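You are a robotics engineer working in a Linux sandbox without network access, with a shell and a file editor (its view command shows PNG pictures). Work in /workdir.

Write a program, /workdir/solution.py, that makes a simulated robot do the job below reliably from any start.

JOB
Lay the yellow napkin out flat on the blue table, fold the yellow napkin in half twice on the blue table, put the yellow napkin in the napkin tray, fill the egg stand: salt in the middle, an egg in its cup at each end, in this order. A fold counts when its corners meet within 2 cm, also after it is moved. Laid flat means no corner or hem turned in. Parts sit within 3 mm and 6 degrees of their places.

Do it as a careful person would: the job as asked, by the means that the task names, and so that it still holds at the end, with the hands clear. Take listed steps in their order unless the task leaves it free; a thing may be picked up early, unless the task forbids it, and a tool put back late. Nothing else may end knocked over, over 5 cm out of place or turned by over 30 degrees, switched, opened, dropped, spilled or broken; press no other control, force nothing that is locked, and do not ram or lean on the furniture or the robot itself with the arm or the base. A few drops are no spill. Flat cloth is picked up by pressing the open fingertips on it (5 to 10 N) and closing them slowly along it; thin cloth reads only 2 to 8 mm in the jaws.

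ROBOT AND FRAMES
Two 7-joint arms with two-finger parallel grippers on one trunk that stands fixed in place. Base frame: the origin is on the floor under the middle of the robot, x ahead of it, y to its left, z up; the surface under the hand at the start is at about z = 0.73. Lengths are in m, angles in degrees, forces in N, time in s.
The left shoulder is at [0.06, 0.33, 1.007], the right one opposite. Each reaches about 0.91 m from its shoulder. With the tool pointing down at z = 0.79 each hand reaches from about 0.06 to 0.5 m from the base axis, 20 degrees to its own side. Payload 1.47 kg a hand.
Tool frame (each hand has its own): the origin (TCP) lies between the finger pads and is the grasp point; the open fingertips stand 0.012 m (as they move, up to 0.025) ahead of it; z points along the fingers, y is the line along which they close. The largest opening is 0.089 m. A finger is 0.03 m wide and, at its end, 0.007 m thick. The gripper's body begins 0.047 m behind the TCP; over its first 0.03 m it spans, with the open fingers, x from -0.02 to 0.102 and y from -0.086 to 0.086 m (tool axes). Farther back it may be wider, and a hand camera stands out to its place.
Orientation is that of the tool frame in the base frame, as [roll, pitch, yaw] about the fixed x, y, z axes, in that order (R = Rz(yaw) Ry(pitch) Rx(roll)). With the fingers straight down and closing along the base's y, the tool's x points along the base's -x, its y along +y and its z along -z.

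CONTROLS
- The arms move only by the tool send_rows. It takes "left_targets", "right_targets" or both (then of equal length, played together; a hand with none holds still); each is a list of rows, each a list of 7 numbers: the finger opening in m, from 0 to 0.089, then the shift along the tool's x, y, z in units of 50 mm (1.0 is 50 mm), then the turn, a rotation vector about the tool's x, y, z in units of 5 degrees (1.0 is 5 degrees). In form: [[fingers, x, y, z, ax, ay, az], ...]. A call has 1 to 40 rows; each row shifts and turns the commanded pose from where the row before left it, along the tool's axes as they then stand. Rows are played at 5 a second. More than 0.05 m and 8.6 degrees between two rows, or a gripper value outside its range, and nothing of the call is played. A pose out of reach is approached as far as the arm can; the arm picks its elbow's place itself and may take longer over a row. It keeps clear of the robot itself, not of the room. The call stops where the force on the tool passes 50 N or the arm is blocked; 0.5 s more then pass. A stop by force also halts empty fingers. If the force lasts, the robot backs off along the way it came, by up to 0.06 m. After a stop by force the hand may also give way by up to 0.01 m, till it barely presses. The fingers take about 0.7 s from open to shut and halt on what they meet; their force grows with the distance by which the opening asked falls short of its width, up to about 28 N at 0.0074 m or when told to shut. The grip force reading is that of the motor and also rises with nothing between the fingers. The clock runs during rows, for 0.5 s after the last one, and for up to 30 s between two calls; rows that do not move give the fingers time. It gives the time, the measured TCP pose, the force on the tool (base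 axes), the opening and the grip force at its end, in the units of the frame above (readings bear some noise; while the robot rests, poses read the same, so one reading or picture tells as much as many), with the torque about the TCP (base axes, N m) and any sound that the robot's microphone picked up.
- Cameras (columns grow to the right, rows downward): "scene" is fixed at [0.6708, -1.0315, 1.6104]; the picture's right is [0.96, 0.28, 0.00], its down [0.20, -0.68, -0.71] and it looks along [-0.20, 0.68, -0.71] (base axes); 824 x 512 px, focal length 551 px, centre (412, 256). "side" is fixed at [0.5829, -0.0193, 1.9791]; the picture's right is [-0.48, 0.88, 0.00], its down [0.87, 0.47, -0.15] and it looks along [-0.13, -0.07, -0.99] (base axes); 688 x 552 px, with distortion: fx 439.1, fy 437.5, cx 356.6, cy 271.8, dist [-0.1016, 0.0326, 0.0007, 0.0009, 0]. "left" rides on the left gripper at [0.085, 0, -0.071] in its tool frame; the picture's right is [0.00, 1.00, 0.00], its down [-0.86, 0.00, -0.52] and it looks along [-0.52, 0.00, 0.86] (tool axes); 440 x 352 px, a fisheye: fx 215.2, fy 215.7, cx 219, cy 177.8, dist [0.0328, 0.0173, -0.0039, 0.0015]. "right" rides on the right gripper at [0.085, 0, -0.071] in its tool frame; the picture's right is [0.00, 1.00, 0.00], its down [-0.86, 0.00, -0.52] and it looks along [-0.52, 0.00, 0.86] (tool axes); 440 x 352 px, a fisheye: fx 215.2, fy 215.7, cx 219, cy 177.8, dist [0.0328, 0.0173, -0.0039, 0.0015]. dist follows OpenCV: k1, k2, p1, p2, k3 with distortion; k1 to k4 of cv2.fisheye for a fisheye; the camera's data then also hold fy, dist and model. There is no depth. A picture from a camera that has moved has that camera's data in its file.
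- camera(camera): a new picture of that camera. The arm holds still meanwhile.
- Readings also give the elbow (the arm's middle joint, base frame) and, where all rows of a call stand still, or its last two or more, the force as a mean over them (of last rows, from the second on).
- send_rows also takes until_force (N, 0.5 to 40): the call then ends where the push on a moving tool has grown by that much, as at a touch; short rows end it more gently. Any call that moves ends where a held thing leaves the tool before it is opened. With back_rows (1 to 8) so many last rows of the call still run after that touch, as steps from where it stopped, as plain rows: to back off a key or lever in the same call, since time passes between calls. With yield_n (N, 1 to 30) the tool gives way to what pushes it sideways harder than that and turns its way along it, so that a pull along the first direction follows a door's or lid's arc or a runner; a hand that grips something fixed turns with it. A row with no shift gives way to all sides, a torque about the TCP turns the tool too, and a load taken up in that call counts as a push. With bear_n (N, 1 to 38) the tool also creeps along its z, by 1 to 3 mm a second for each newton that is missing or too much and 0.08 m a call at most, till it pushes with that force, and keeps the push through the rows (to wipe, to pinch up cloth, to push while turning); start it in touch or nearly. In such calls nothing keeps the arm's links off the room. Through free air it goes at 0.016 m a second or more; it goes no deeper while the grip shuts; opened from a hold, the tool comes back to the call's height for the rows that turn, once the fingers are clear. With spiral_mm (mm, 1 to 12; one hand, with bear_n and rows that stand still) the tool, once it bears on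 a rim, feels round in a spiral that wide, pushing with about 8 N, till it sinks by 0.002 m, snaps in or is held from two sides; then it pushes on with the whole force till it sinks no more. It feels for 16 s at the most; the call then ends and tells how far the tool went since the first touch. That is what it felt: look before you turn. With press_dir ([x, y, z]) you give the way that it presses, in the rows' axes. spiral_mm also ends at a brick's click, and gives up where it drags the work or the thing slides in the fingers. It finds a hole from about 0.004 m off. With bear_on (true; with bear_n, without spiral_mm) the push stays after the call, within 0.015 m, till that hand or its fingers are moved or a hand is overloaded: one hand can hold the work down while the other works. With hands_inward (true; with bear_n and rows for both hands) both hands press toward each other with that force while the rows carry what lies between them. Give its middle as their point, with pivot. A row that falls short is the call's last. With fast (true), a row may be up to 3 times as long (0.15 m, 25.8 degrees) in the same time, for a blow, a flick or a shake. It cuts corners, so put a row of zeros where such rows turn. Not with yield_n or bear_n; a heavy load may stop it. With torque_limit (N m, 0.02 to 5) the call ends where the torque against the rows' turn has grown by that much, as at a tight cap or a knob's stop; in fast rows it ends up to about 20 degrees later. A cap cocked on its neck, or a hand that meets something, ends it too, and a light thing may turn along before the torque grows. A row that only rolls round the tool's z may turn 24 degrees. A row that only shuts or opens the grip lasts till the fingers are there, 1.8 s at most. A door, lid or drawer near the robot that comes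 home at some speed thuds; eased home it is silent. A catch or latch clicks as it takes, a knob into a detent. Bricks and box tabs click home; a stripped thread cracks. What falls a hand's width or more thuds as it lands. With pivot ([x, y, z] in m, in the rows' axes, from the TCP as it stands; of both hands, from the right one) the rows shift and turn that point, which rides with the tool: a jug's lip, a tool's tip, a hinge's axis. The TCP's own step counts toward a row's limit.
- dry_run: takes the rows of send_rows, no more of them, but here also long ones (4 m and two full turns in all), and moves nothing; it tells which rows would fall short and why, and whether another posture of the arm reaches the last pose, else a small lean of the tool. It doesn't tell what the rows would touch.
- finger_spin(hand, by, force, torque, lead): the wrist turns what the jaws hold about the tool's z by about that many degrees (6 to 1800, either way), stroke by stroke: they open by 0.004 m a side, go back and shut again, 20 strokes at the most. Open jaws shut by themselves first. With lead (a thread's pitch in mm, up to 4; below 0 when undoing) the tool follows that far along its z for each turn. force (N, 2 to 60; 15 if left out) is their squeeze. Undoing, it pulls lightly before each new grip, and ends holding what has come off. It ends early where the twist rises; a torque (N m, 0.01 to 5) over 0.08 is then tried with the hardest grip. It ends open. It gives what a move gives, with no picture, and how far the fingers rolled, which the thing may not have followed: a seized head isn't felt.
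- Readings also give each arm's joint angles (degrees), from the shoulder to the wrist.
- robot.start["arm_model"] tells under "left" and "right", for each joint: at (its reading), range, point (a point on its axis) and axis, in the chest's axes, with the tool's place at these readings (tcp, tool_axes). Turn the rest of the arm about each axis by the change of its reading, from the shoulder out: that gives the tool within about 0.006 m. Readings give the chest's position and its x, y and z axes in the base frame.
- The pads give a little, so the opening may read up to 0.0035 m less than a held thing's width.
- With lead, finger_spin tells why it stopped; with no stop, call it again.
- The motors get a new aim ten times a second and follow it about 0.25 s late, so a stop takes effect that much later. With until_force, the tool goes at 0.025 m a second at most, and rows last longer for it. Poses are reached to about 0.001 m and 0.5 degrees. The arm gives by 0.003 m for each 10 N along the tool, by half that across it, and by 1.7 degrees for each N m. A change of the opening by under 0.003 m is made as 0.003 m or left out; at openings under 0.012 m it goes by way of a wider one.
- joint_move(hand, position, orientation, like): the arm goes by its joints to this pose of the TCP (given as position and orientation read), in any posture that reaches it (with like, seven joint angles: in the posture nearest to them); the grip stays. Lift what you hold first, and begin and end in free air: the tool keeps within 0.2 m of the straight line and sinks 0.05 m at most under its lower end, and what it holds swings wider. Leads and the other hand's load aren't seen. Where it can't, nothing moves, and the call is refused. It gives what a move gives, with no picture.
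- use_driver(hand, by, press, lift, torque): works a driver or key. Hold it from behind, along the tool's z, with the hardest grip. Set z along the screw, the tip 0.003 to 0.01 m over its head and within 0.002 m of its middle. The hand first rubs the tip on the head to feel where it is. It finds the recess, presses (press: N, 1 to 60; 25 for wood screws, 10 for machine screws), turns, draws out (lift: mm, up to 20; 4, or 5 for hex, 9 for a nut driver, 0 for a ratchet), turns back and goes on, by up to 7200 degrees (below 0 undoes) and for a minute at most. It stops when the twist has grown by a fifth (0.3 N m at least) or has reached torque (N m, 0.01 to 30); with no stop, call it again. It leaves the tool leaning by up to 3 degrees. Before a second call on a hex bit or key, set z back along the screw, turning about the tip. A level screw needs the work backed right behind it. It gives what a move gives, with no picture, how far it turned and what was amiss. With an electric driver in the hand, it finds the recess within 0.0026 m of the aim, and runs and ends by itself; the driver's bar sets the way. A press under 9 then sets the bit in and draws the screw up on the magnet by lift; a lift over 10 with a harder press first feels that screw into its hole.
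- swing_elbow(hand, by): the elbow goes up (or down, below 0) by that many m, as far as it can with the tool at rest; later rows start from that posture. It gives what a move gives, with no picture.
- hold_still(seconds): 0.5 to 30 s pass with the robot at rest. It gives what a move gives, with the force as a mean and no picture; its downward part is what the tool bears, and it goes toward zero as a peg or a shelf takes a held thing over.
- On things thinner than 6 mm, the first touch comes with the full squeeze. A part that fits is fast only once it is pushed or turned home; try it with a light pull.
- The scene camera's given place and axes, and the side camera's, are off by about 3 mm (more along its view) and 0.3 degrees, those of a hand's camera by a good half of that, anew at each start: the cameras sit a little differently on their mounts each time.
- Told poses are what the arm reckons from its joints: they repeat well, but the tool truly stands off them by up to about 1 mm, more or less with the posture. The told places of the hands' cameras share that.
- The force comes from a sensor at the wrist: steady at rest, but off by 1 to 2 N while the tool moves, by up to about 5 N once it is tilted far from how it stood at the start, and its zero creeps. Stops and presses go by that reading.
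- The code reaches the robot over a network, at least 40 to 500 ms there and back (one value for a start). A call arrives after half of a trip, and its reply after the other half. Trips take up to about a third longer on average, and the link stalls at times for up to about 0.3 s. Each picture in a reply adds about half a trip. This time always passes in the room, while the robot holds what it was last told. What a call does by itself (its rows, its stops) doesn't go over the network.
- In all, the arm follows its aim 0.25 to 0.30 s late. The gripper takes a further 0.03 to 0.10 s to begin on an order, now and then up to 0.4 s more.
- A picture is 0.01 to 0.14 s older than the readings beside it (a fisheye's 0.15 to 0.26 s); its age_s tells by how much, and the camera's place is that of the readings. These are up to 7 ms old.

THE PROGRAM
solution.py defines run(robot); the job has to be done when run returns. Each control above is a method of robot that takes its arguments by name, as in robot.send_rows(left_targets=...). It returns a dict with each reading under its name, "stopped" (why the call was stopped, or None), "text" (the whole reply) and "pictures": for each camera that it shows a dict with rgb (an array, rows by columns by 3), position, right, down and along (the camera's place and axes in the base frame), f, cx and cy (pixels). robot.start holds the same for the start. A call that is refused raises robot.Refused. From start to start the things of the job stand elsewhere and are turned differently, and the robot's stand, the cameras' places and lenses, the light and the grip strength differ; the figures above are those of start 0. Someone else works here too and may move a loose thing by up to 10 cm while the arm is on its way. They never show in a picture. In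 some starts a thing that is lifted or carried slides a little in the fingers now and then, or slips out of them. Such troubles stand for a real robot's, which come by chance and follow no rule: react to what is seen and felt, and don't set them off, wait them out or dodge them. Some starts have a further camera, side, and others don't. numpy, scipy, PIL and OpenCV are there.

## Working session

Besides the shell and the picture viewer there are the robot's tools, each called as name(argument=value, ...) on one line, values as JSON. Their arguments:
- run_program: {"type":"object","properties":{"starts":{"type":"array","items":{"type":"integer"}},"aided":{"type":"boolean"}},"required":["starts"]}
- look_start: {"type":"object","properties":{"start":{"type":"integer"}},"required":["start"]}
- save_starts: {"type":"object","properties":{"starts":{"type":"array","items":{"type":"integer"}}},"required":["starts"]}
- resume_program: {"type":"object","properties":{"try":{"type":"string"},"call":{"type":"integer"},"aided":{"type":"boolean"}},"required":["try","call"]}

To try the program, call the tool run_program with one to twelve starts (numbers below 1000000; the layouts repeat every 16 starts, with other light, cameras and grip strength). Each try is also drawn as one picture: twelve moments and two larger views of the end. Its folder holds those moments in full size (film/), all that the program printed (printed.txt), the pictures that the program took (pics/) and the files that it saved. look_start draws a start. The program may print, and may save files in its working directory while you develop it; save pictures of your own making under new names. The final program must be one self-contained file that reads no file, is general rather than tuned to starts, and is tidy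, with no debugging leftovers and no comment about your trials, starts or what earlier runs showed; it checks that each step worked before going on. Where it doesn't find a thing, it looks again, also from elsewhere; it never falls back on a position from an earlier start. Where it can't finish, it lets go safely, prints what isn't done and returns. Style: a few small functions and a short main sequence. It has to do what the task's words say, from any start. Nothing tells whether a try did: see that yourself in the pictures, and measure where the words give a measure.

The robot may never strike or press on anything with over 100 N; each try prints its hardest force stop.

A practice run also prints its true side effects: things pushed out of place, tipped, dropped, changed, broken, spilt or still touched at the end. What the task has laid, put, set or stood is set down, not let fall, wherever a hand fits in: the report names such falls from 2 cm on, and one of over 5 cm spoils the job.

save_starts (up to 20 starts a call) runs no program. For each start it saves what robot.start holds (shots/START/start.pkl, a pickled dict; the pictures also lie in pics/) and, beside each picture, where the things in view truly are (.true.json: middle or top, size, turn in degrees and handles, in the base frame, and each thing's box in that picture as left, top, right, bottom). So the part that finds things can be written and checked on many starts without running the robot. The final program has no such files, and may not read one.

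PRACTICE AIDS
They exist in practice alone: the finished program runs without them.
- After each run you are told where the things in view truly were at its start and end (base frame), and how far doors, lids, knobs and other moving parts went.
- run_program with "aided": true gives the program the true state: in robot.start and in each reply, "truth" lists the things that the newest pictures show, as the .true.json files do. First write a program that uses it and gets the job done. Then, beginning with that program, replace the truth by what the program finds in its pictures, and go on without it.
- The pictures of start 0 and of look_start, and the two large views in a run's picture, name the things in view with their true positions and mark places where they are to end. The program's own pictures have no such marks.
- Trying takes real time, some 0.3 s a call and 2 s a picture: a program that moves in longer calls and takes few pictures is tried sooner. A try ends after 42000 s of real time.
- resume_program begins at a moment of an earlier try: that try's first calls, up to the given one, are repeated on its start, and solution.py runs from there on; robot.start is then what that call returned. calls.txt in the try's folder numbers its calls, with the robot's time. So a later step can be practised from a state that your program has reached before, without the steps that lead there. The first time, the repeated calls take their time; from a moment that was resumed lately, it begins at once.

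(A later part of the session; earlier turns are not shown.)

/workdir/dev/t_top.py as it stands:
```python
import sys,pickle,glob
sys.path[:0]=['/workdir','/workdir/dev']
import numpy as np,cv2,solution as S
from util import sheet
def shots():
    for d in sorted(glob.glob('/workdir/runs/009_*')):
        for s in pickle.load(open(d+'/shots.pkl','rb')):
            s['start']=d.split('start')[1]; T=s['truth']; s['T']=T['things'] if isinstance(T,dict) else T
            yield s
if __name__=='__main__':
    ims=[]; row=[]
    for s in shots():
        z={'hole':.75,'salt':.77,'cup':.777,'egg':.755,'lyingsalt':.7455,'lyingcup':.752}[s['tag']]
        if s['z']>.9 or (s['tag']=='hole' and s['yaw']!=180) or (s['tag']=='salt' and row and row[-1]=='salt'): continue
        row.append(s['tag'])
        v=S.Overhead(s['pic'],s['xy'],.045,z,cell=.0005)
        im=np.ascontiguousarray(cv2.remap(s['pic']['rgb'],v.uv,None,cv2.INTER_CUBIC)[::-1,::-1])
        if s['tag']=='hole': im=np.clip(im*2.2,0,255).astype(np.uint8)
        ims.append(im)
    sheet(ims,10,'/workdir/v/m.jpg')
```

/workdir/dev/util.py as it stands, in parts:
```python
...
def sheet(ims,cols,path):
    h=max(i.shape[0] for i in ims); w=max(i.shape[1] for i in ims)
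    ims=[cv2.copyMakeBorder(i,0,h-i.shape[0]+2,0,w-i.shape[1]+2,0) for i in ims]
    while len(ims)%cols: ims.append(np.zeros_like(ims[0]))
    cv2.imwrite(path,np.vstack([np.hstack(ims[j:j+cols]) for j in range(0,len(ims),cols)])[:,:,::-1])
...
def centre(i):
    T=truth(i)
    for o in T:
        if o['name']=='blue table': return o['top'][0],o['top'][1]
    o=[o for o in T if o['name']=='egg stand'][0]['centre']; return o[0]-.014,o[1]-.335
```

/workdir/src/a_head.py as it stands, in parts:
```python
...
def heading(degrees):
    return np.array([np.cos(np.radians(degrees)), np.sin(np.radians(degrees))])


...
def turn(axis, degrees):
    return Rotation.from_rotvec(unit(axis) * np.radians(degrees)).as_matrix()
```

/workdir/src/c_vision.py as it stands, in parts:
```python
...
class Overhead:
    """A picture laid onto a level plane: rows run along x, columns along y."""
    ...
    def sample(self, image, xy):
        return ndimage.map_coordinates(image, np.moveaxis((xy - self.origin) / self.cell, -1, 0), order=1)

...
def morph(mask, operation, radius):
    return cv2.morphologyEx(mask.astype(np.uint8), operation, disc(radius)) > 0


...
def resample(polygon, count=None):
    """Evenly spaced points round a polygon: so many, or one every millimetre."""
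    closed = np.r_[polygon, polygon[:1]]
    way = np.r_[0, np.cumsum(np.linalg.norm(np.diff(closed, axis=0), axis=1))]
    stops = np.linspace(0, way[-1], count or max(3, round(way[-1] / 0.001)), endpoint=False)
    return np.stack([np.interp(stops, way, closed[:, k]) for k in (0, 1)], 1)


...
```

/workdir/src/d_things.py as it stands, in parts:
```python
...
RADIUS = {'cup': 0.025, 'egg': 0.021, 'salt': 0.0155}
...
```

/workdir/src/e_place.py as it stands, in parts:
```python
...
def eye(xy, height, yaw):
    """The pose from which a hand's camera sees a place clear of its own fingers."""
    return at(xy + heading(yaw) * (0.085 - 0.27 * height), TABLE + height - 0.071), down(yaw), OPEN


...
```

View /workdir/v/m.jpg

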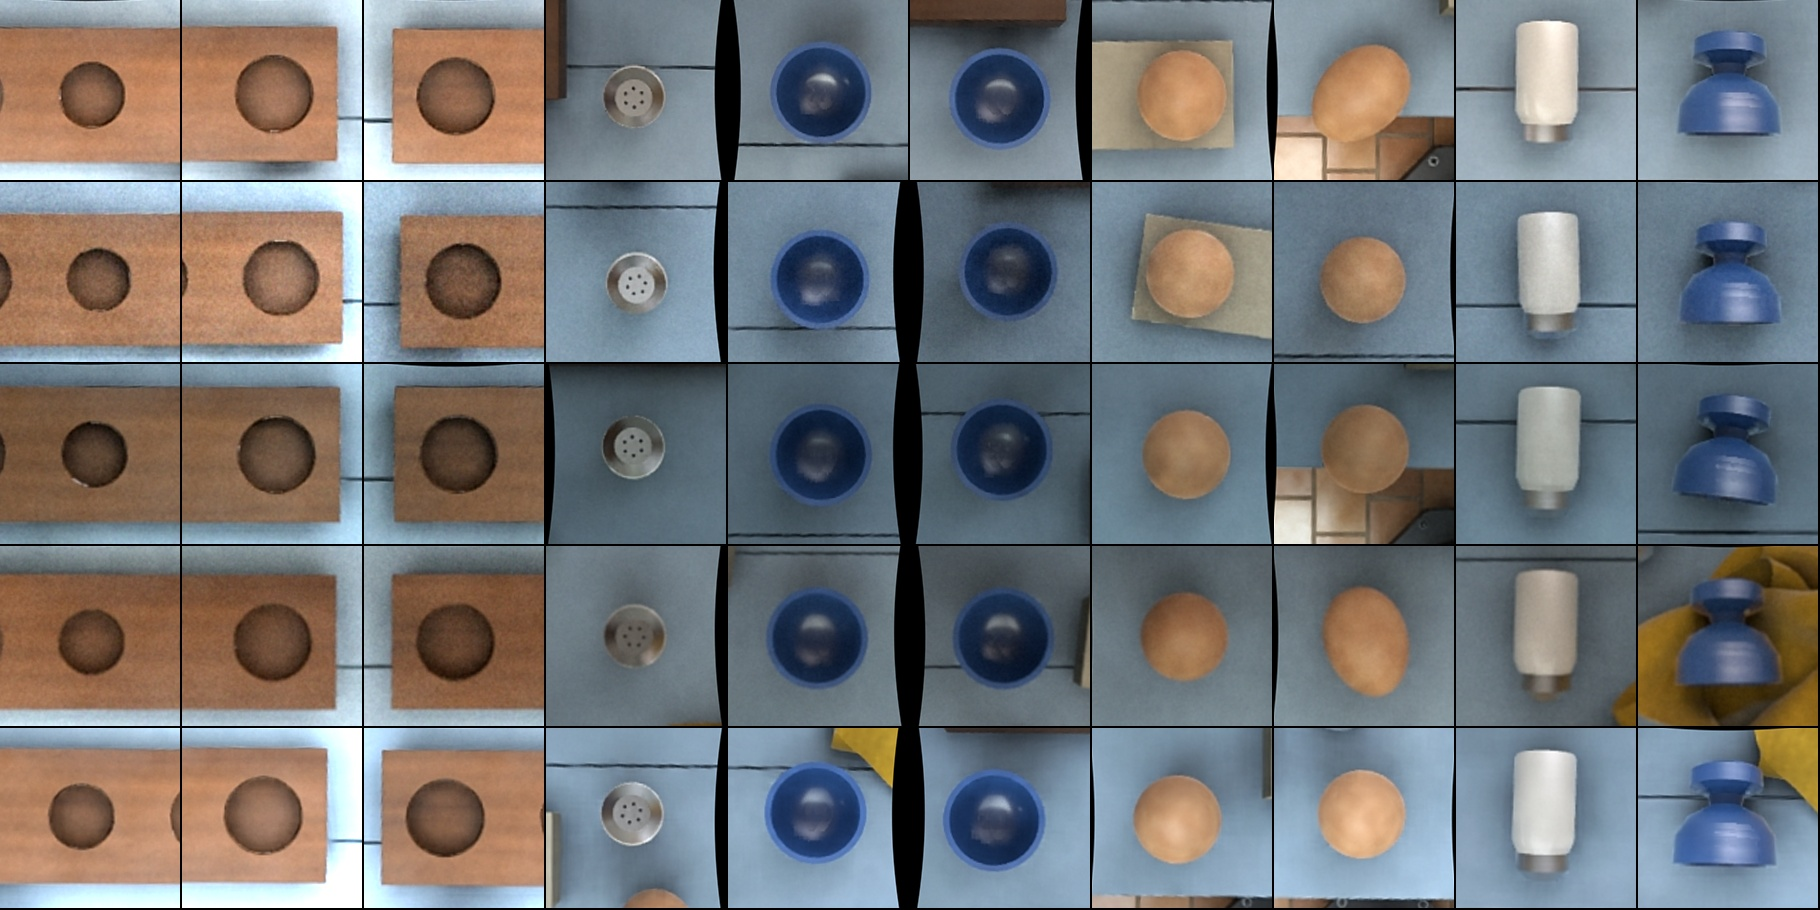

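```bash
cd /workdir; ls runs/008_start4 | grep -v thing_; grep -l "left the tool" runs/008_*/log.txt; grep -h -B3 -A2 "left the tool" runs/008_*/log.txt | cut -c1-260
cat > dev/t_fit.py <<'EOF'
import sys,time
sys.path[:0]=['/workdir','/workdir/dev']
import numpy as np,cv2,solution as S
from scipy import optimize,ndimage
from t_top import shots
from util import sheet
PROFILE={'cup':[(0.017,0),(0.018,0.002),(0.018,0.009),(0.009,0.014),(0.009,0.019),(0.019,0.026),(0.0235,0.035),(0.025,0.047)],
 'salt':[(0.014,0),(0.0155,0.002),(0.0155,0.048),(0.011,0.052),(0.011,0.061)],
 'egg':[(0.021*np.sin(t)*(1+0.1*np.cos(t)),0.028*(1-np.cos(t))) for t in np.linspace(0,np.pi,25)]}
def edges(view,blur):
    im=np.stack([view.red*2,view.yellow*2,view.light])
    gx,gy=[ndimage.gaussian_filter(im,(0,blur/view.cell,blur/view.cell),order=o)*blur/view.cell for o in((0,1,0),(0,0,1))]
    return [(a*b).sum(0) for a,b in((gx,gx),(gx,gy),(gy,gy))]
def fit(view,fields,shape,xy,yaw):
    along=np.roll(shape,-1,0)-np.roll(shape,1,0); n=along[:,::-1]*[1,-1]/np.linalg.norm(along,axis=1,keepdims=True)
    def strength(pose,field):
        R=S.turn(S.UP,pose[2]*3)[:2,:2]; p=pose[:2]/1000+shape@R.T*(1+pose[3]/40); m=n@R.T
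        xx,xy_,yy=(view.sample(f,p) for f in field)
        return np.tanh(np.sqrt(np.maximum(0,xx*m[:,0]**2+2*xy_*m[:,0]*m[:,1]+yy*m[:,1]**2))/K).mean()-0.004*pose[3]**2
    pose=np.r_[xy*1000,yaw/3,0]
    for field,size in zip(fields,(3,0.7)):
        r=optimize.minimize(lambda p:-strength(p,field),pose,method='Nelder-Mead',options=dict(initial_simplex=pose+size*np.r_[np.zeros((1,4)),np.eye(4)],xatol=0.03,fatol=1e-4)); pose=r.x
    return -r.fun,pose[:2]/1000,pose[2]*3,1+pose[3]/40
K=float(sys.argv[1]) if len(sys.argv)>1 else .3
circle=lambda r:np.array([r*S.heading(a) for a in range(0,360,4)])
NAME={'cup':'egg cup','egg':'boiled egg','salt':'salt shaker'}
ims=[];last=None
for s in shots():
    if s['z']>.9: continue
    if s['start']!=last: print('\n'+s['start'],end=': '); last=s['start']; k=0
    kind=s['tag'].replace('lying','')
    z={'hole':.75,'salt':.778,'cup':.777,'egg':.755}[kind] if 'lying' not in s['tag'] else .75
    v=S.Overhead(s['pic'],s['xy'],.05,z,cell=.0005); F=[edges(v,b) for b in(.002,.0006)]
    if kind=='hole':
        r=fit(v,F,circle(.0165 if k<3 else .019),s['xy'],0); k+=1
        st=[o['centre'] for o in s['T'] if o['name']=='egg stand']; st=st[0] if st else last_st; last_st=st
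        print(f"h{s['yaw']}",np.round((r[1]-st[:2])*1000,1),f'{r[0]:.2f} r={r[3]*(16.5 if k<4 else 19):.1f}',end=' | '); continue
    P=np.array(PROFILE[kind]); side=np.c_[P[:,1]-P[-1,1]/2,P[:,0]]; side=S.resample(np.r_[side*[1,-1],side[::-1]],90)
    t=time.time()
    up=fit(v,F,circle(S.RADIUS[kind]),s['xy'],0); L=sorted((fit(v,F,side,s['xy'],y) for y in range(0,360,45)),key=lambda r:-r[0])
    flip=next(r for r in L if np.cos(np.radians(r[2]-L[0][2]))<0)
    best=up if up[0]>L[0][0] else L[0]
    o=[o for o in s['T'] if o['name']==NAME[kind]]; o=min(o,key=lambda o:np.linalg.norm(o['centre'][:2]-best[1]))
    print('\n   ',s['tag'],s['yaw'],np.round((best[1]-o['centre'][:2])*1000,1),f'up {up[0]:.2f} lie {L[0][0]:.2f} flip {flip[0]:.2f} yaw {L[0][2]%360:.1f} ({o["yaw"]}) size {best[3]:.3f}',end='')
    if best is not up:
        im=np.ascontiguousarray(cv2.remap(s['pic']['rgb'],v.uv,None,cv2.INTER_CUBIC)); im=cv2.resize(im,None,fx=2,fy=2,interpolation=cv2.INTER_CUBIC)
        p=best[1]+side@S.turn(S.UP,best[2])[:2,:2].T*best[3]
        cv2.polylines(im,[np.round(((p-v.origin)/v.cell*2+.5)*8).astype(np.int32)[:,::-1]],True,(255,0,0),1,cv2.LINE_AA,3); ims.append(im[::-1,::-1][40:360,40:360])
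print(time.time()-t); sheet(ims,6,'/workdir/v/m.jpg')
EOF
python3 dev/t_fit.py
```

```text
calls.txt
film
film.png
log.txt
pics
printed.txt
solution.py
runs/008_start21/log.txt
runs/008_start4/log.txt
  33.7 seen 3 salt [0.4886, 0.0509] 0.730  3 0.922 err [-1.4, -2.1]
  35.3 seen 4 salt [0.489, 0.0508] 0.730  2 0.718 err [-1.0, -2.2]
  41.4 picked salt 0.031 21.000 [0.0001, 0.0004, 0.0073]
  42.9 STOP stopped in row 5 (left hand): the held thing left the tool
  53.0 seen 5 salt [0.5026, 0.0403] 0.730  8 0.868 err [-15.4, -7.7]
  54.6 seen 6 salt [0.5018, 0.0281] 0.730  6 0.880 err [-16.2, -19.9]
--
 120.9 seen 11 salt [0.7199, 0.1671] 0.738  7 0.903 err [0.9, -0.9]
 122.8 seen 12 salt [0.72, 0.1685] 0.738  6 0.758 err [1.0, 0.5]
 130.3 picked salt 0.031 17.000 [-0.0, -0.0002, 0.0078]
 132.0 STOP stopped in row 5 (left hand): the held thing left the tool
 132.0 seen 13 stand [0.7206, 0.1693] 0.730  88 0.700 err [0.6, 0.3]
 137.5 SEAT salt 0 inf shaker[-26,-25]z0.744t90

1: h180 [ 0.7 -0.4] 0.64 r=16.4 | h90 [0.4 1.2] 0.55 r=16.3 | h270 [ 2.1 -0.2] 0.63 r=16.4 | h180 [  0.7 -64.4] 0.61 r=19.4 | h180 [ 0.6 63.8] 0.65 r=19.3 | 
    salt 90 [0.  0.6] up 0.39 lie 0.37 flip 0.20 yaw 89.7 (63.0) size 0.954
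    salt 270 [ 0.7 -0.3] up 0.38 lie 0.33 flip 0.27 yaw 271.1 (63.0) size 0.933
    cup 270 [4.3 0.5] up 0.52 lie 0.29 flip 0.28 yaw 227.8 (40.0) size 0.951
    cup 90 [0.2 2.9] up 0.50 lie 0.28 flip 0.27 yaw 68.0 (-8.0) size 0.945
    egg 90 [0.9 1.8] up 0.31 lie 0.29 flip 0.28 yaw 319.1 (-89.0) size 1.048
    egg 270 [ 2. -0.] up 0.38 lie 0.53 flip 0.47 yaw 132.9 (-137.0) size 0.986
    lyingsalt 180 [13.6 -0.7] up 0.22 lie 0.43 flip 0.41 yaw 360.0 (90.0) size 0.985
    lyingcup 180 [ 2.6 -0.7] up 0.22 lie 0.36 flip 0.25 yaw 180.0 (97.0) size 1.023
16: h180 [-2.7 -2.2] 0.63 r=15.8 | h90 [-2.1  2.5] 0.61 r=15.9 | h270 [ 2.3 -2.9] 0.59 r=15.8 | h180 [ -2.8 -66.2] 0.62 r=18.8 | h180 [-2.6 61.6] 0.71 r=18.8 | 
    salt 90 [  4.1 -19.8] up 0.39 lie 0.41 flip 0.19 yaw 0.6 (162.0) size 0.956
    salt 270 [ 2.2 -1.8] up 0.38 lie 0.29 flip 0.22 yaw 268.7 (162.0) size 0.952
    cup 90 [-1.1  4.8] up 0.48 lie 0.31 flip 0.26 yaw 279.8 (177.0) size 0.925
    cup 270 [ 2.7 -2.7] up 0.65 lie 0.26 flip 0.26 yaw 62.6 (-118.0) size 0.867
    egg 270 [ 2.5 -2.7] up 0.32 lie 0.29 flip 0.29 yaw 34.4 (-98.0) size 1.042
    egg 90 [-2.4  2.8] up 0.59 lie 0.36 flip 0.35 yaw 136.5 (-89.0) size 1.018
    lyingsalt 180 [-0.2 -1.8] up 0.26 lie 0.45 flip 0.36 yaw 181.6 (-89.0) size 0.950
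    lyingcup 180 [-1.6 -1. ] up 0.19 lie 0.34 flip 0.24 yaw 180.4 (-91.0) size 1.012
23: h180 [ 0.6 -1.3] 0.69 r=16.1 | h90 [-1.7 -0.9] 0.74 r=16.2 | h270 [1.2 0.9] 0.65 r=16.2 | h180 [  0.1 -65.2] 0.66 r=19.2 | h180 [ 0.2 62.9] 0.66 r=19.0 | 
    salt 270 [1.  0.3] up 0.48 lie 0.28 flip 0.21 yaw 269.6 (4.0) size 0.965
    cup 90 [-2.2 -0.4] up 0.68 lie 0.29 flip 0.27 yaw 89.8 (-1.0) size 0.891
    cup 270 [0.7 1.6] up 0.71 lie 0.30 flip 0.29 yaw 6.9 (33.0) size 0.893
    egg 90 [-1.4 -0.8] up 0.61 lie 0.38 flip 0.37 yaw 351.0 (55.0) size 1.044
    egg 270 [1. 1.] up 0.50 lie 0.39 flip 0.29 yaw 166.2 (-129.0) size 1.044
    lyingsalt 180 [ 2.6 -1.2] up 0.23 lie 0.44 flip 0.35 yaw 178.2 (89.0) size 0.974
    lyingcup 180 [ 2.6 -1.6] up 0.23 lie 0.34 flip 0.25 yaw 171.7 (90.0) size 1.034
5: h180 [-0.3 -0.9] 0.56 r=16.3 | h90 [-0.1  0.3] 0.54 r=16.4 | h270 [ 0.1 -0.9] 0.57 r=16.3 | h180 [ -0.4 -64.5] 0.57 r=19.3 | h180 [-0.2 63.2] 0.59 r=19.3 | 
    salt 90 [ 0.1 -0.1] up 0.35 lie 0.26 flip 0.18 yaw 90.5 (147.0) size 0.960
    salt 270 [ 0.4 -1.5] up 0.31 lie 0.17 flip 0.16 yaw 21.6 (147.0) size 0.956
    cup 90 [1.5 0.3] up 0.52 lie 0.28 flip 0.26 yaw 79.5 (173.0) size 0.954
    cup 270 [1.9 0.5] up 0.57 lie 0.30 flip 0.28 yaw 65.7 (-98.0) size 0.948
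    egg 270 [-0.1 -0.7] up 0.60 lie 0.37 flip 0.37 yaw 346.0 (25.0) size 1.030
    egg 270 [ 1.  -0.9] up 0.39 lie 0.60 flip 0.55 yaw 195.9 (-71.0) size 0.995
    lyingsalt 180 [ 2.  -0.2] up 0.23 lie 0.38 flip 0.33 yaw 179.2 (-91.0) size 0.972
    lyingcup 180 [1.2 0.6] up 0.37 lie 0.67 flip 0.47 yaw 182.5 (-89.0) size 1.111
6: h180 [0.6 0.3] 0.58 r=16.4 | h90 [ 0.5 -1.2] 0.51 r=16.4 | h270 [-0.7  0.1] 0.56 r=16.3 | h180 [  0.4 -63.6] 0.53 r=19.4 | h180 [ 0.6 64.4] 0.61 r=19.4 | 
    salt 90 [ 0.  -0.8] up 0.45 lie 0.25 flip 0.21 yaw 89.7 (47.0) size 0.970
    salt 270 [-1.2  0.6] up 0.43 lie 0.23 flip 0.23 yaw 65.9 (47.0) size 0.974
    cup 90 [ 2.3 -0.9] up 0.51 lie 0.29 flip 0.28 yaw 95.6 (-149.0) size 0.957
    cup 270 [1.3 0.6] up 0.54 lie 0.31 flip 0.27 yaw 41.3 (139.0) size 0.958
    egg 270 [-0.6  0.9] up 0.62 lie 0.37 flip 0.37 yaw 337.5 (96.0) size 1.039
    egg 90 [ 0.5 -0.5] up 0.60 lie 0.36 flip 0.35 yaw 335.6 (69.0) size 1.040
    lyingsalt 180 [2.9 0.6] up 0.23 lie 0.41 flip 0.32 yaw 178.5 (-91.0) size 0.971
    lyingcup 180 [1.1 0.6] up 0.20 lie 0.34 flip 0.32 yaw 177.6 (-84.0) size 1.0280.3021659851074219
```

View /workdir/v/m.jpg

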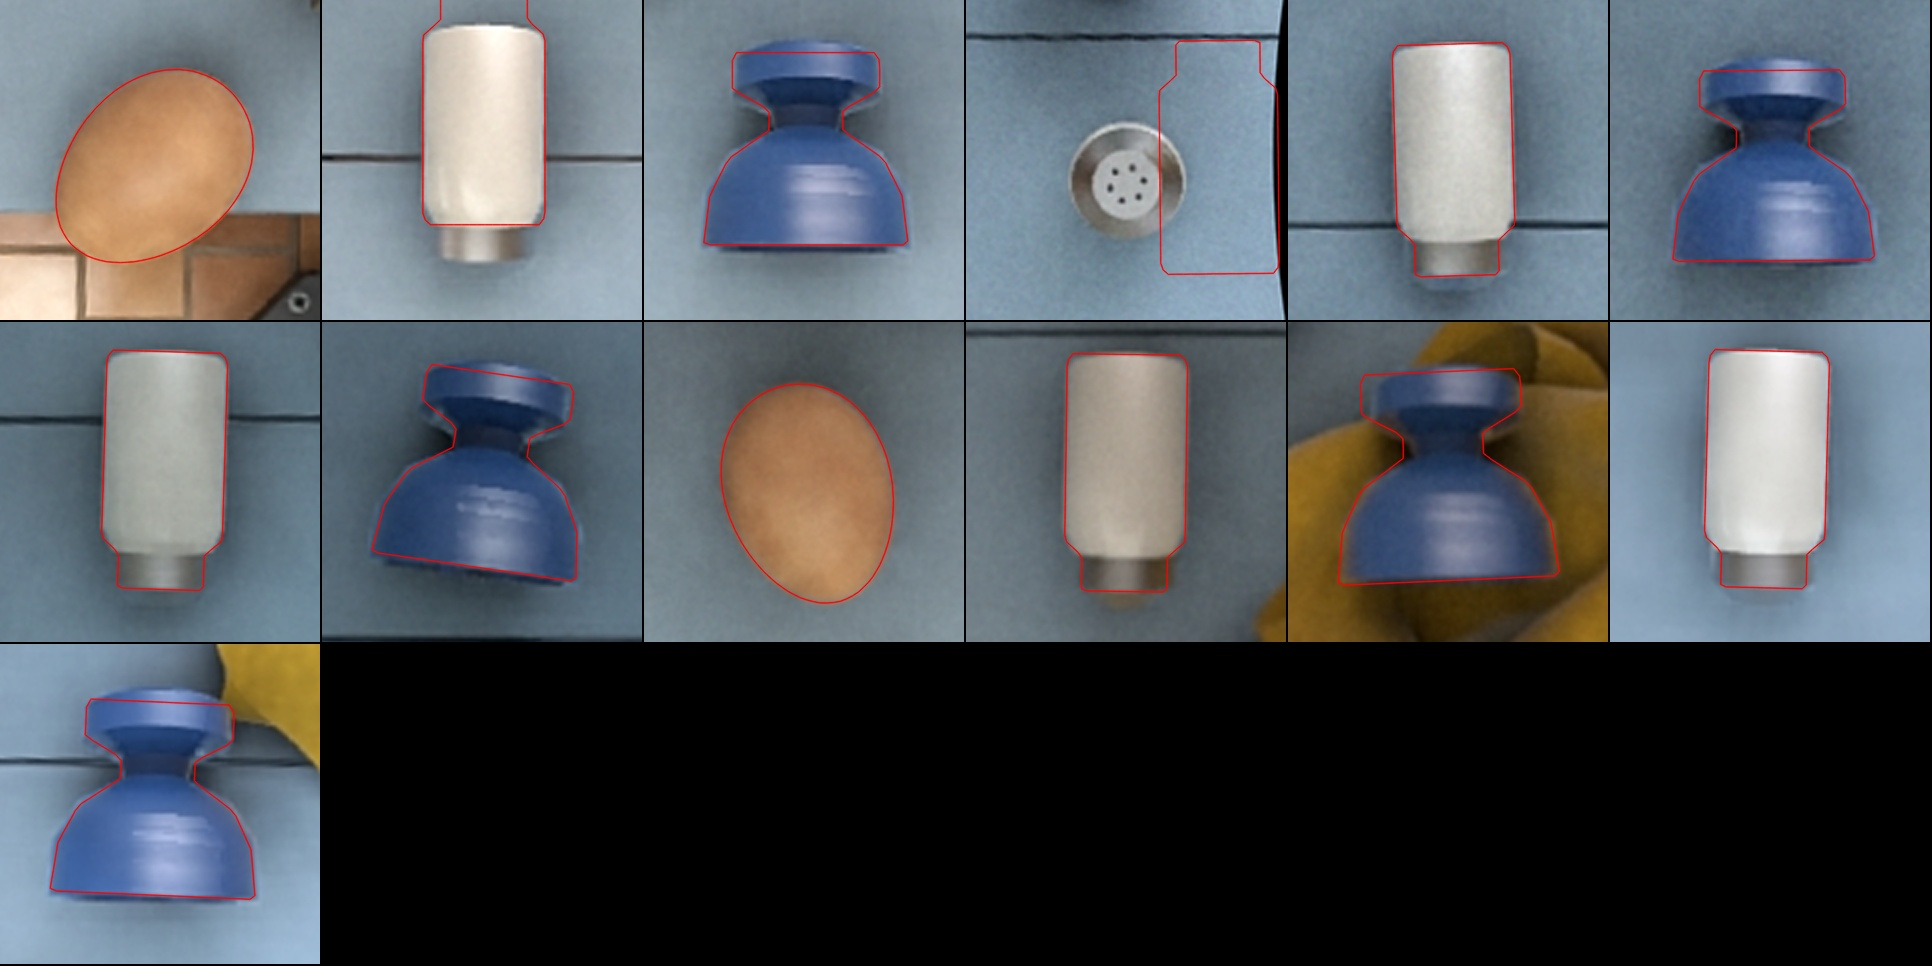

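```bash
cd /workdir; python3 - <<'EOF'
s=open('dev/t_fit.py').read()
s=s.replace("    return [(a*b).sum(0) for","    ok=~S.morph(view.light<-3.5,cv2.MORPH_DILATE,int(3*blur/view.cell)+3)\n    return [ok*(a*b).sum(0) for")
s=s.replace("K=float","""def centre(view,xy,r):
    rings=np.arange(r-.005,r+.003,.0005)[:,None,None]*circle(1)
    def sharp(p):
        return -sum((np.diff(view.sample(im,p/1000+rings).mean(1))**2).sum() for im in(view.red*2,view.yellow*2,view.light))
    p=xy*1000
    return optimize.minimize(sharp,p,method='Nelder-Mead',options=dict(initial_simplex=p+np.array([[-1,-1],[1.5,0],[0,1.5]]),xatol=.02,fatol=1e-6)).x/1000
K=float""")
s=s.replace("s['xy'],0); k+=1","s['xy'],0); r=(r[0],centre(v,r[1],.0165 if k<3 else .019),*r[2:]); k+=1")
s=s.replace("    best=up if","    up=(up[0],centre(v,up[1],S.RADIUS[kind]),*up[2:])\n    best=up if")
s=s.replace("[(0.017,0),(0.018,0.002),(0.018,0.009),(0.009,0.014),(0.009,0.019),(0.019,0.026),(0.0235,0.035),(0.025,0.047)]","[(0.012,-.003),(0.018,0),(0.018,0.008),(0.009,0.014),(0.009,0.019),(0.019,0.026),(0.0235,0.035),(0.025,0.047)]")
s=s.replace("'cup':.777","'cup':.777").replace("'salt':.778","'salt':.775").replace("'egg':.755","'egg':.76")
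open('dev/t_fit.py','w').write(s)
EOF
python3 dev/t_fit.py .12 | sed 's/ size.*//; s/ r=[0-9.]*//g'
```

```text
1: h180 [ 0.7 -0.5] 0.94 | h90 [0.5 1.1] 0.89 | h270 [ 2.2 -0.2] 0.92 | h180 [  0.7 -64.4] 0.92 | h180 [ 0.6 63.8] 0.94 | 
    salt 90 [-0.5  0.9] up 0.75 lie 0.39 flip 0.38 yaw 88.8 (63.0)
    salt 270 [ 1.4 -0.1] up 0.74 lie 0.36 flip 0.34 yaw 277.6 (63.0)
    cup 270 [2.2 0.4] up 0.85 lie 0.51 flip 0.51 yaw 267.2 (40.0)
    cup 90 [0.3 0.9] up 0.87 lie 0.57 flip 0.50 yaw 183.4 (-8.0)
    egg 90 [0.8 1.8] up 0.70 lie 0.63 flip 0.53 yaw 319.5 (-89.0)
    egg 270 [ 2.2 -0.2] up 0.64 lie 0.83 flip 0.78 yaw 133.5 (-137.0)
    lyingsalt 180 [ 3.7 -0.7] up 0.44 lie 0.78 flip 0.61 yaw 179.4 (90.0)
    lyingcup 180 [ 2.2 -0.8] up 0.43 lie 0.76 flip 0.46 yaw 180.0 (97.0)
16: h180 [-2.7 -2.3] 0.93 | h90 [-2.1  2.5] 0.92 | h270 [ 2.2 -2.8] 0.92 | h180 [ -2.8 -66.2] 0.94 | h180 [-2.5 61.5] 0.97 | 
    salt 90 [-2.2  3.2] up 0.77 lie 0.37 flip 0.32 yaw 188.3 (162.0)
    salt 270 [ 2.1 -2.5] up 0.76 lie 0.31 flip 0.30 yaw 203.8 (162.0)
    cup 90 [-1.8  2.9] up 0.84 lie 0.54 flip 0.51 yaw 279.6 (177.0)
    cup 270 [ 2.7 -2.7] up 0.76 lie 0.49 flip 0.47 yaw 133.8 (-118.0)
    egg 270 [ 2.6 -2.6] up 0.70 lie 0.62 flip 0.62 yaw 34.4 (-98.0)
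    egg 90 [-2.2  2.9] up 0.94 lie 0.61 flip 0.60 yaw 165.6 (-89.0)
    lyingsalt 180 [-0.3 -1.8] up 0.49 lie 0.81 flip 0.64 yaw 181.5 (-89.0)
    lyingcup 180 [-2.  -1.2] up 0.40 lie 0.74 flip 0.47 yaw 180.2 (-91.0)
23: h180 [ 0.5 -1.2] 0.96 | h90 [-1.7 -0.9] 0.97 | h270 [1.2 0.9] 0.95 | h180 [  0.1 -65.2] 0.95 | h180 [ 0.2 62.9] 0.95 | 
    salt 270 [1.5 1. ] up 0.83 lie 0.42 flip 0.39 yaw 164.4 (4.0)
    cup 90 [-2.2 -0.4] up 0.83 lie 0.50 flip 0.49 yaw 94.4 (-1.0)
    cup 270 [0.7 1.7] up 0.78 lie 0.53 flip 0.52 yaw 7.3 (33.0)
    egg 90 [-1.4 -0.6] up 0.95 lie 0.63 flip 0.62 yaw 352.0 (55.0)
    egg 270 [1.1 1.2] up 0.83 lie 0.67 flip 0.59 yaw 148.1 (-129.0)
    lyingsalt 180 [ 2.6 -1.2] up 0.45 lie 0.79 flip 0.62 yaw 178.1 (89.0)
    lyingcup 180 [ 1.8 -0.7] up 0.44 lie 0.73 flip 0.48 yaw 173.9 (90.0)
5: h180 [-0.2 -0.9] 0.90 | h90 [-0.1  0.2] 0.86 | h270 [ 0.2 -1. ] 0.88 | h180 [ -0.4 -64.4] 0.90 | h180 [-0.1 63.1] 0.90 | 
    salt 90 [-0.5  0.4] up 0.71 lie 0.38 flip 0.33 yaw 180.0 (147.0)
    salt 270 [ 0.2 -1.1] up 0.65 lie 0.37 flip 0.32 yaw 180.0 (147.0)
    cup 90 [-0.5  1. ] up 0.90 lie 0.52 flip 0.51 yaw 77.0 (173.0)
    cup 270 [-0.  -0.5] up 0.89 lie 0.54 flip 0.54 yaw 292.5 (-98.0)
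    egg 270 [-0.1 -0.6] up 0.95 lie 0.63 flip 0.62 yaw 347.7 (25.0)
    egg 270 [ 1.  -0.8] up 0.67 lie 0.94 flip 0.91 yaw 196.3 (-71.0)
    lyingsalt 180 [ 1.9 -0.2] up 0.47 lie 0.74 flip 0.67 yaw 179.2 (-91.0)
    lyingcup 180 [ 0.3 -0.9] up 0.60 lie 0.94 flip 0.66 yaw 180.1 (-89.0)
6: h180 [0.6 0.3] 0.91 | h90 [ 0.6 -1.4] 0.86 | h270 [-0.7  0.1] 0.90 | h180 [  0.4 -63.7] 0.89 | h180 [ 0.7 64.4] 0.93 | 
    salt 90 [ 0.3 -0.2] up 0.81 lie 0.41 flip 0.39 yaw 72.8 (47.0)
    salt 270 [-1.1  1.2] up 0.81 lie 0.38 flip 0.36 yaw 187.7 (47.0)
    cup 90 [ 0.4 -0.1] up 0.90 lie 0.54 flip 0.51 yaw 256.8 (-149.0)
    cup 270 [-0.7  0.3] up 0.89 lie 0.49 flip 0.48 yaw 63.2 (139.0)
    egg 270 [-0.6  0.9] up 0.96 lie 0.62 flip 0.61 yaw 357.6 (96.0)
    egg 90 [ 0.3 -0.5] up 0.95 lie 0.61 flip 0.60 yaw 333.4 (69.0)
    lyingsalt 180 [2.9 0.6] up 0.46 lie 0.77 flip 0.60 yaw 178.6 (-91.0)
    lyingcup 180 [0.8 0.6] up 0.40 lie 0.75 flip 0.48 yaw 177.4 (-84.0)
```

```bash
cd /workdir; grep -h " put " runs/008_*/log.txt | sed 's/stopped in row//; s/(left hand)//' | cut -c1-210 | awk 'NR%4==0' | head -20; sed -n 1,200p runs/009_start6/calls.txt | tail -5; python3 - <<'EOF'
import cv2
im=cv2.imread('/workdir/start0/pics/000_scene.png'); print(im.shape)
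import glob; print(glob.glob('/workdir/runs/009_start6/film/*'))
EOF
```

```text
 145.2 put cup  6 : the force on the tool changed by as much as was asked [-0.0, 0.0004, 0.0118] [0.3, -0.1, -0.6] 0.052
  26.4 put salt  10 : the force on the tool changed by as much as was asked [0.0004, -0.0001, -0.0002] [0.4, -0.2, 0.5] 0.030
 173.2 put egg  8 : the force on the tool changed by as much as was asked [0.0008, 0.0001, 0.0071] [0.1, -0.1, 0.9] 0.040
  90.2 put cup  6 : the force on the tool changed by as much as was asked [-0.0002, 0.0007, 0.0115] [0.4, -0.2, 0.0] 0.050
  29.6 put egg  10 : the force on the tool changed by as much as was asked [0.0005, -0.0003, -0.0003] [0.2, 0.0, 0.2] 0.040
 153.8 put cup  6 : the force on the tool changed by as much as was asked [0.0004, 0.0004, 0.0121] [-0.2, 0.1, 0.2] 0.052
 326.8 put cup  6 : the force on the tool changed by as much as was asked [-0.0006, 0.0, 0.0117] [-0.4, 0.0, 0.9] 0.050
  24.1 put salt  10 : the force on the tool changed by as much as was asked [0.0001, -0.0001, -0.0001] [0.0, 0.1, 0.0] 0.031
 148.3 put egg  8 : the force on the tool changed by as much as was asked [0.0008, 0.0007, 0.0057] [0.0, -0.1, 0.4] 0.040
  50.5 put salt  10 : the force on the tool changed by as much as was asked [-0.0001, 0.0, -0.0004] [-0.1, -0.2, 0.1] 0.031
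 191.8 put cup  5 : the force on the tool changed by as much as was asked [0.0003, 0.0006, 0.0117] [-0.1, 0.1, 0.0] 0.050
  24.1 put cup  10 : the force on the tool changed by as much as was asked [0.0, 0.0003, -0.0007] [0.0, 0.1, 0.3] 0.052
 124.6 put cup  5 : the force on the tool changed by as much as was asked [0.0, -0.0002, 0.0121] [0.0, -0.3, 0.2] 0.052
  51.6 put cup  10 : the force on the tool changed by as much as was asked [-0.0003, -0.0005, 0.0] [-0.3, 0.3, 0.6] 0.050
  91.4 put salt  6 : the force on the tool changed by as much as was asked [-0.0001, -0.0003, 0.0105] [0.1, 0.0, -0.3] 0.031
 240.5 put cup  12 : the force on the tool changed by as much as was asked [0.0001, 0.0003, -0.008] [-0.1, 0.0, 0.1] 0.051
  76.0 put salt  10 : the force on the tool changed by as much as was asked [0.0, -0.0003, -0.0003] [-0.1, 0.4, 0.0] 0.031
 241.3 put cup  5 : the force on the tool changed by as much as was asked [-0.0003, 0.0003, 0.012] [-0.1, 0.1, 0.3] 0.051
  25.6 put salt  10 : the force on the tool changed by as much as was asked [0.0005, -0.0005, -0.0002] [0.1, 0.0, 0.5] 0.031
 162.5 put cup  11 : the force on the tool changed by as much as was asked [0.0001, 0.0003, -0.002] [0.0, 0.7, 0.8] 0.052
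69 109.9 s send_rows
70 110.1 s camera
71 111.8 s send_rows
72 112.7 s send_rows
73 113.0 s camera
(512, 824, 3)
['/workdir/runs/009_start6/film/01_14s.png', '/workdir/runs/009_start6/film/06_64s.png', '/workdir/runs/009_start6/film/08_83s.png', '/workdir/runs/009_start6/film/03_36s.png', '/workdir/runs/009_start6/film/00_0s.png', '/workdir/runs/009_start6/film/11_113s.png', '/workdir/runs/009_start6/film/09_95s.png', '/workdir/runs/009_start6/film/10_101s.png', '/workdir/runs/009_start6/film/02_22s.png', '/workdir/runs/009_start6/film/04_47s.png', '/workdir/runs/009_start6/film/05_52s.png', '/workdir/runs/009_start6/film/07_71s.png']
```

```bash
cd /workdir; python3 - <<'EOF'
import cv2,numpy as np
fs=['runs/009_start6/film/05_52s.png','runs/009_start6/film/06_64s.png','runs/009_start6/film/10_101s.png','runs/009_start6/film/07_71s.png']
ims=[cv2.imread(f) for f in fs]; print(ims[0].shape)
cv2.imwrite('v/m.jpg',np.vstack([np.hstack(ims[:2]),np.hstack(ims[2:])]))
EOF
```

```text
(400, 640, 3)
```

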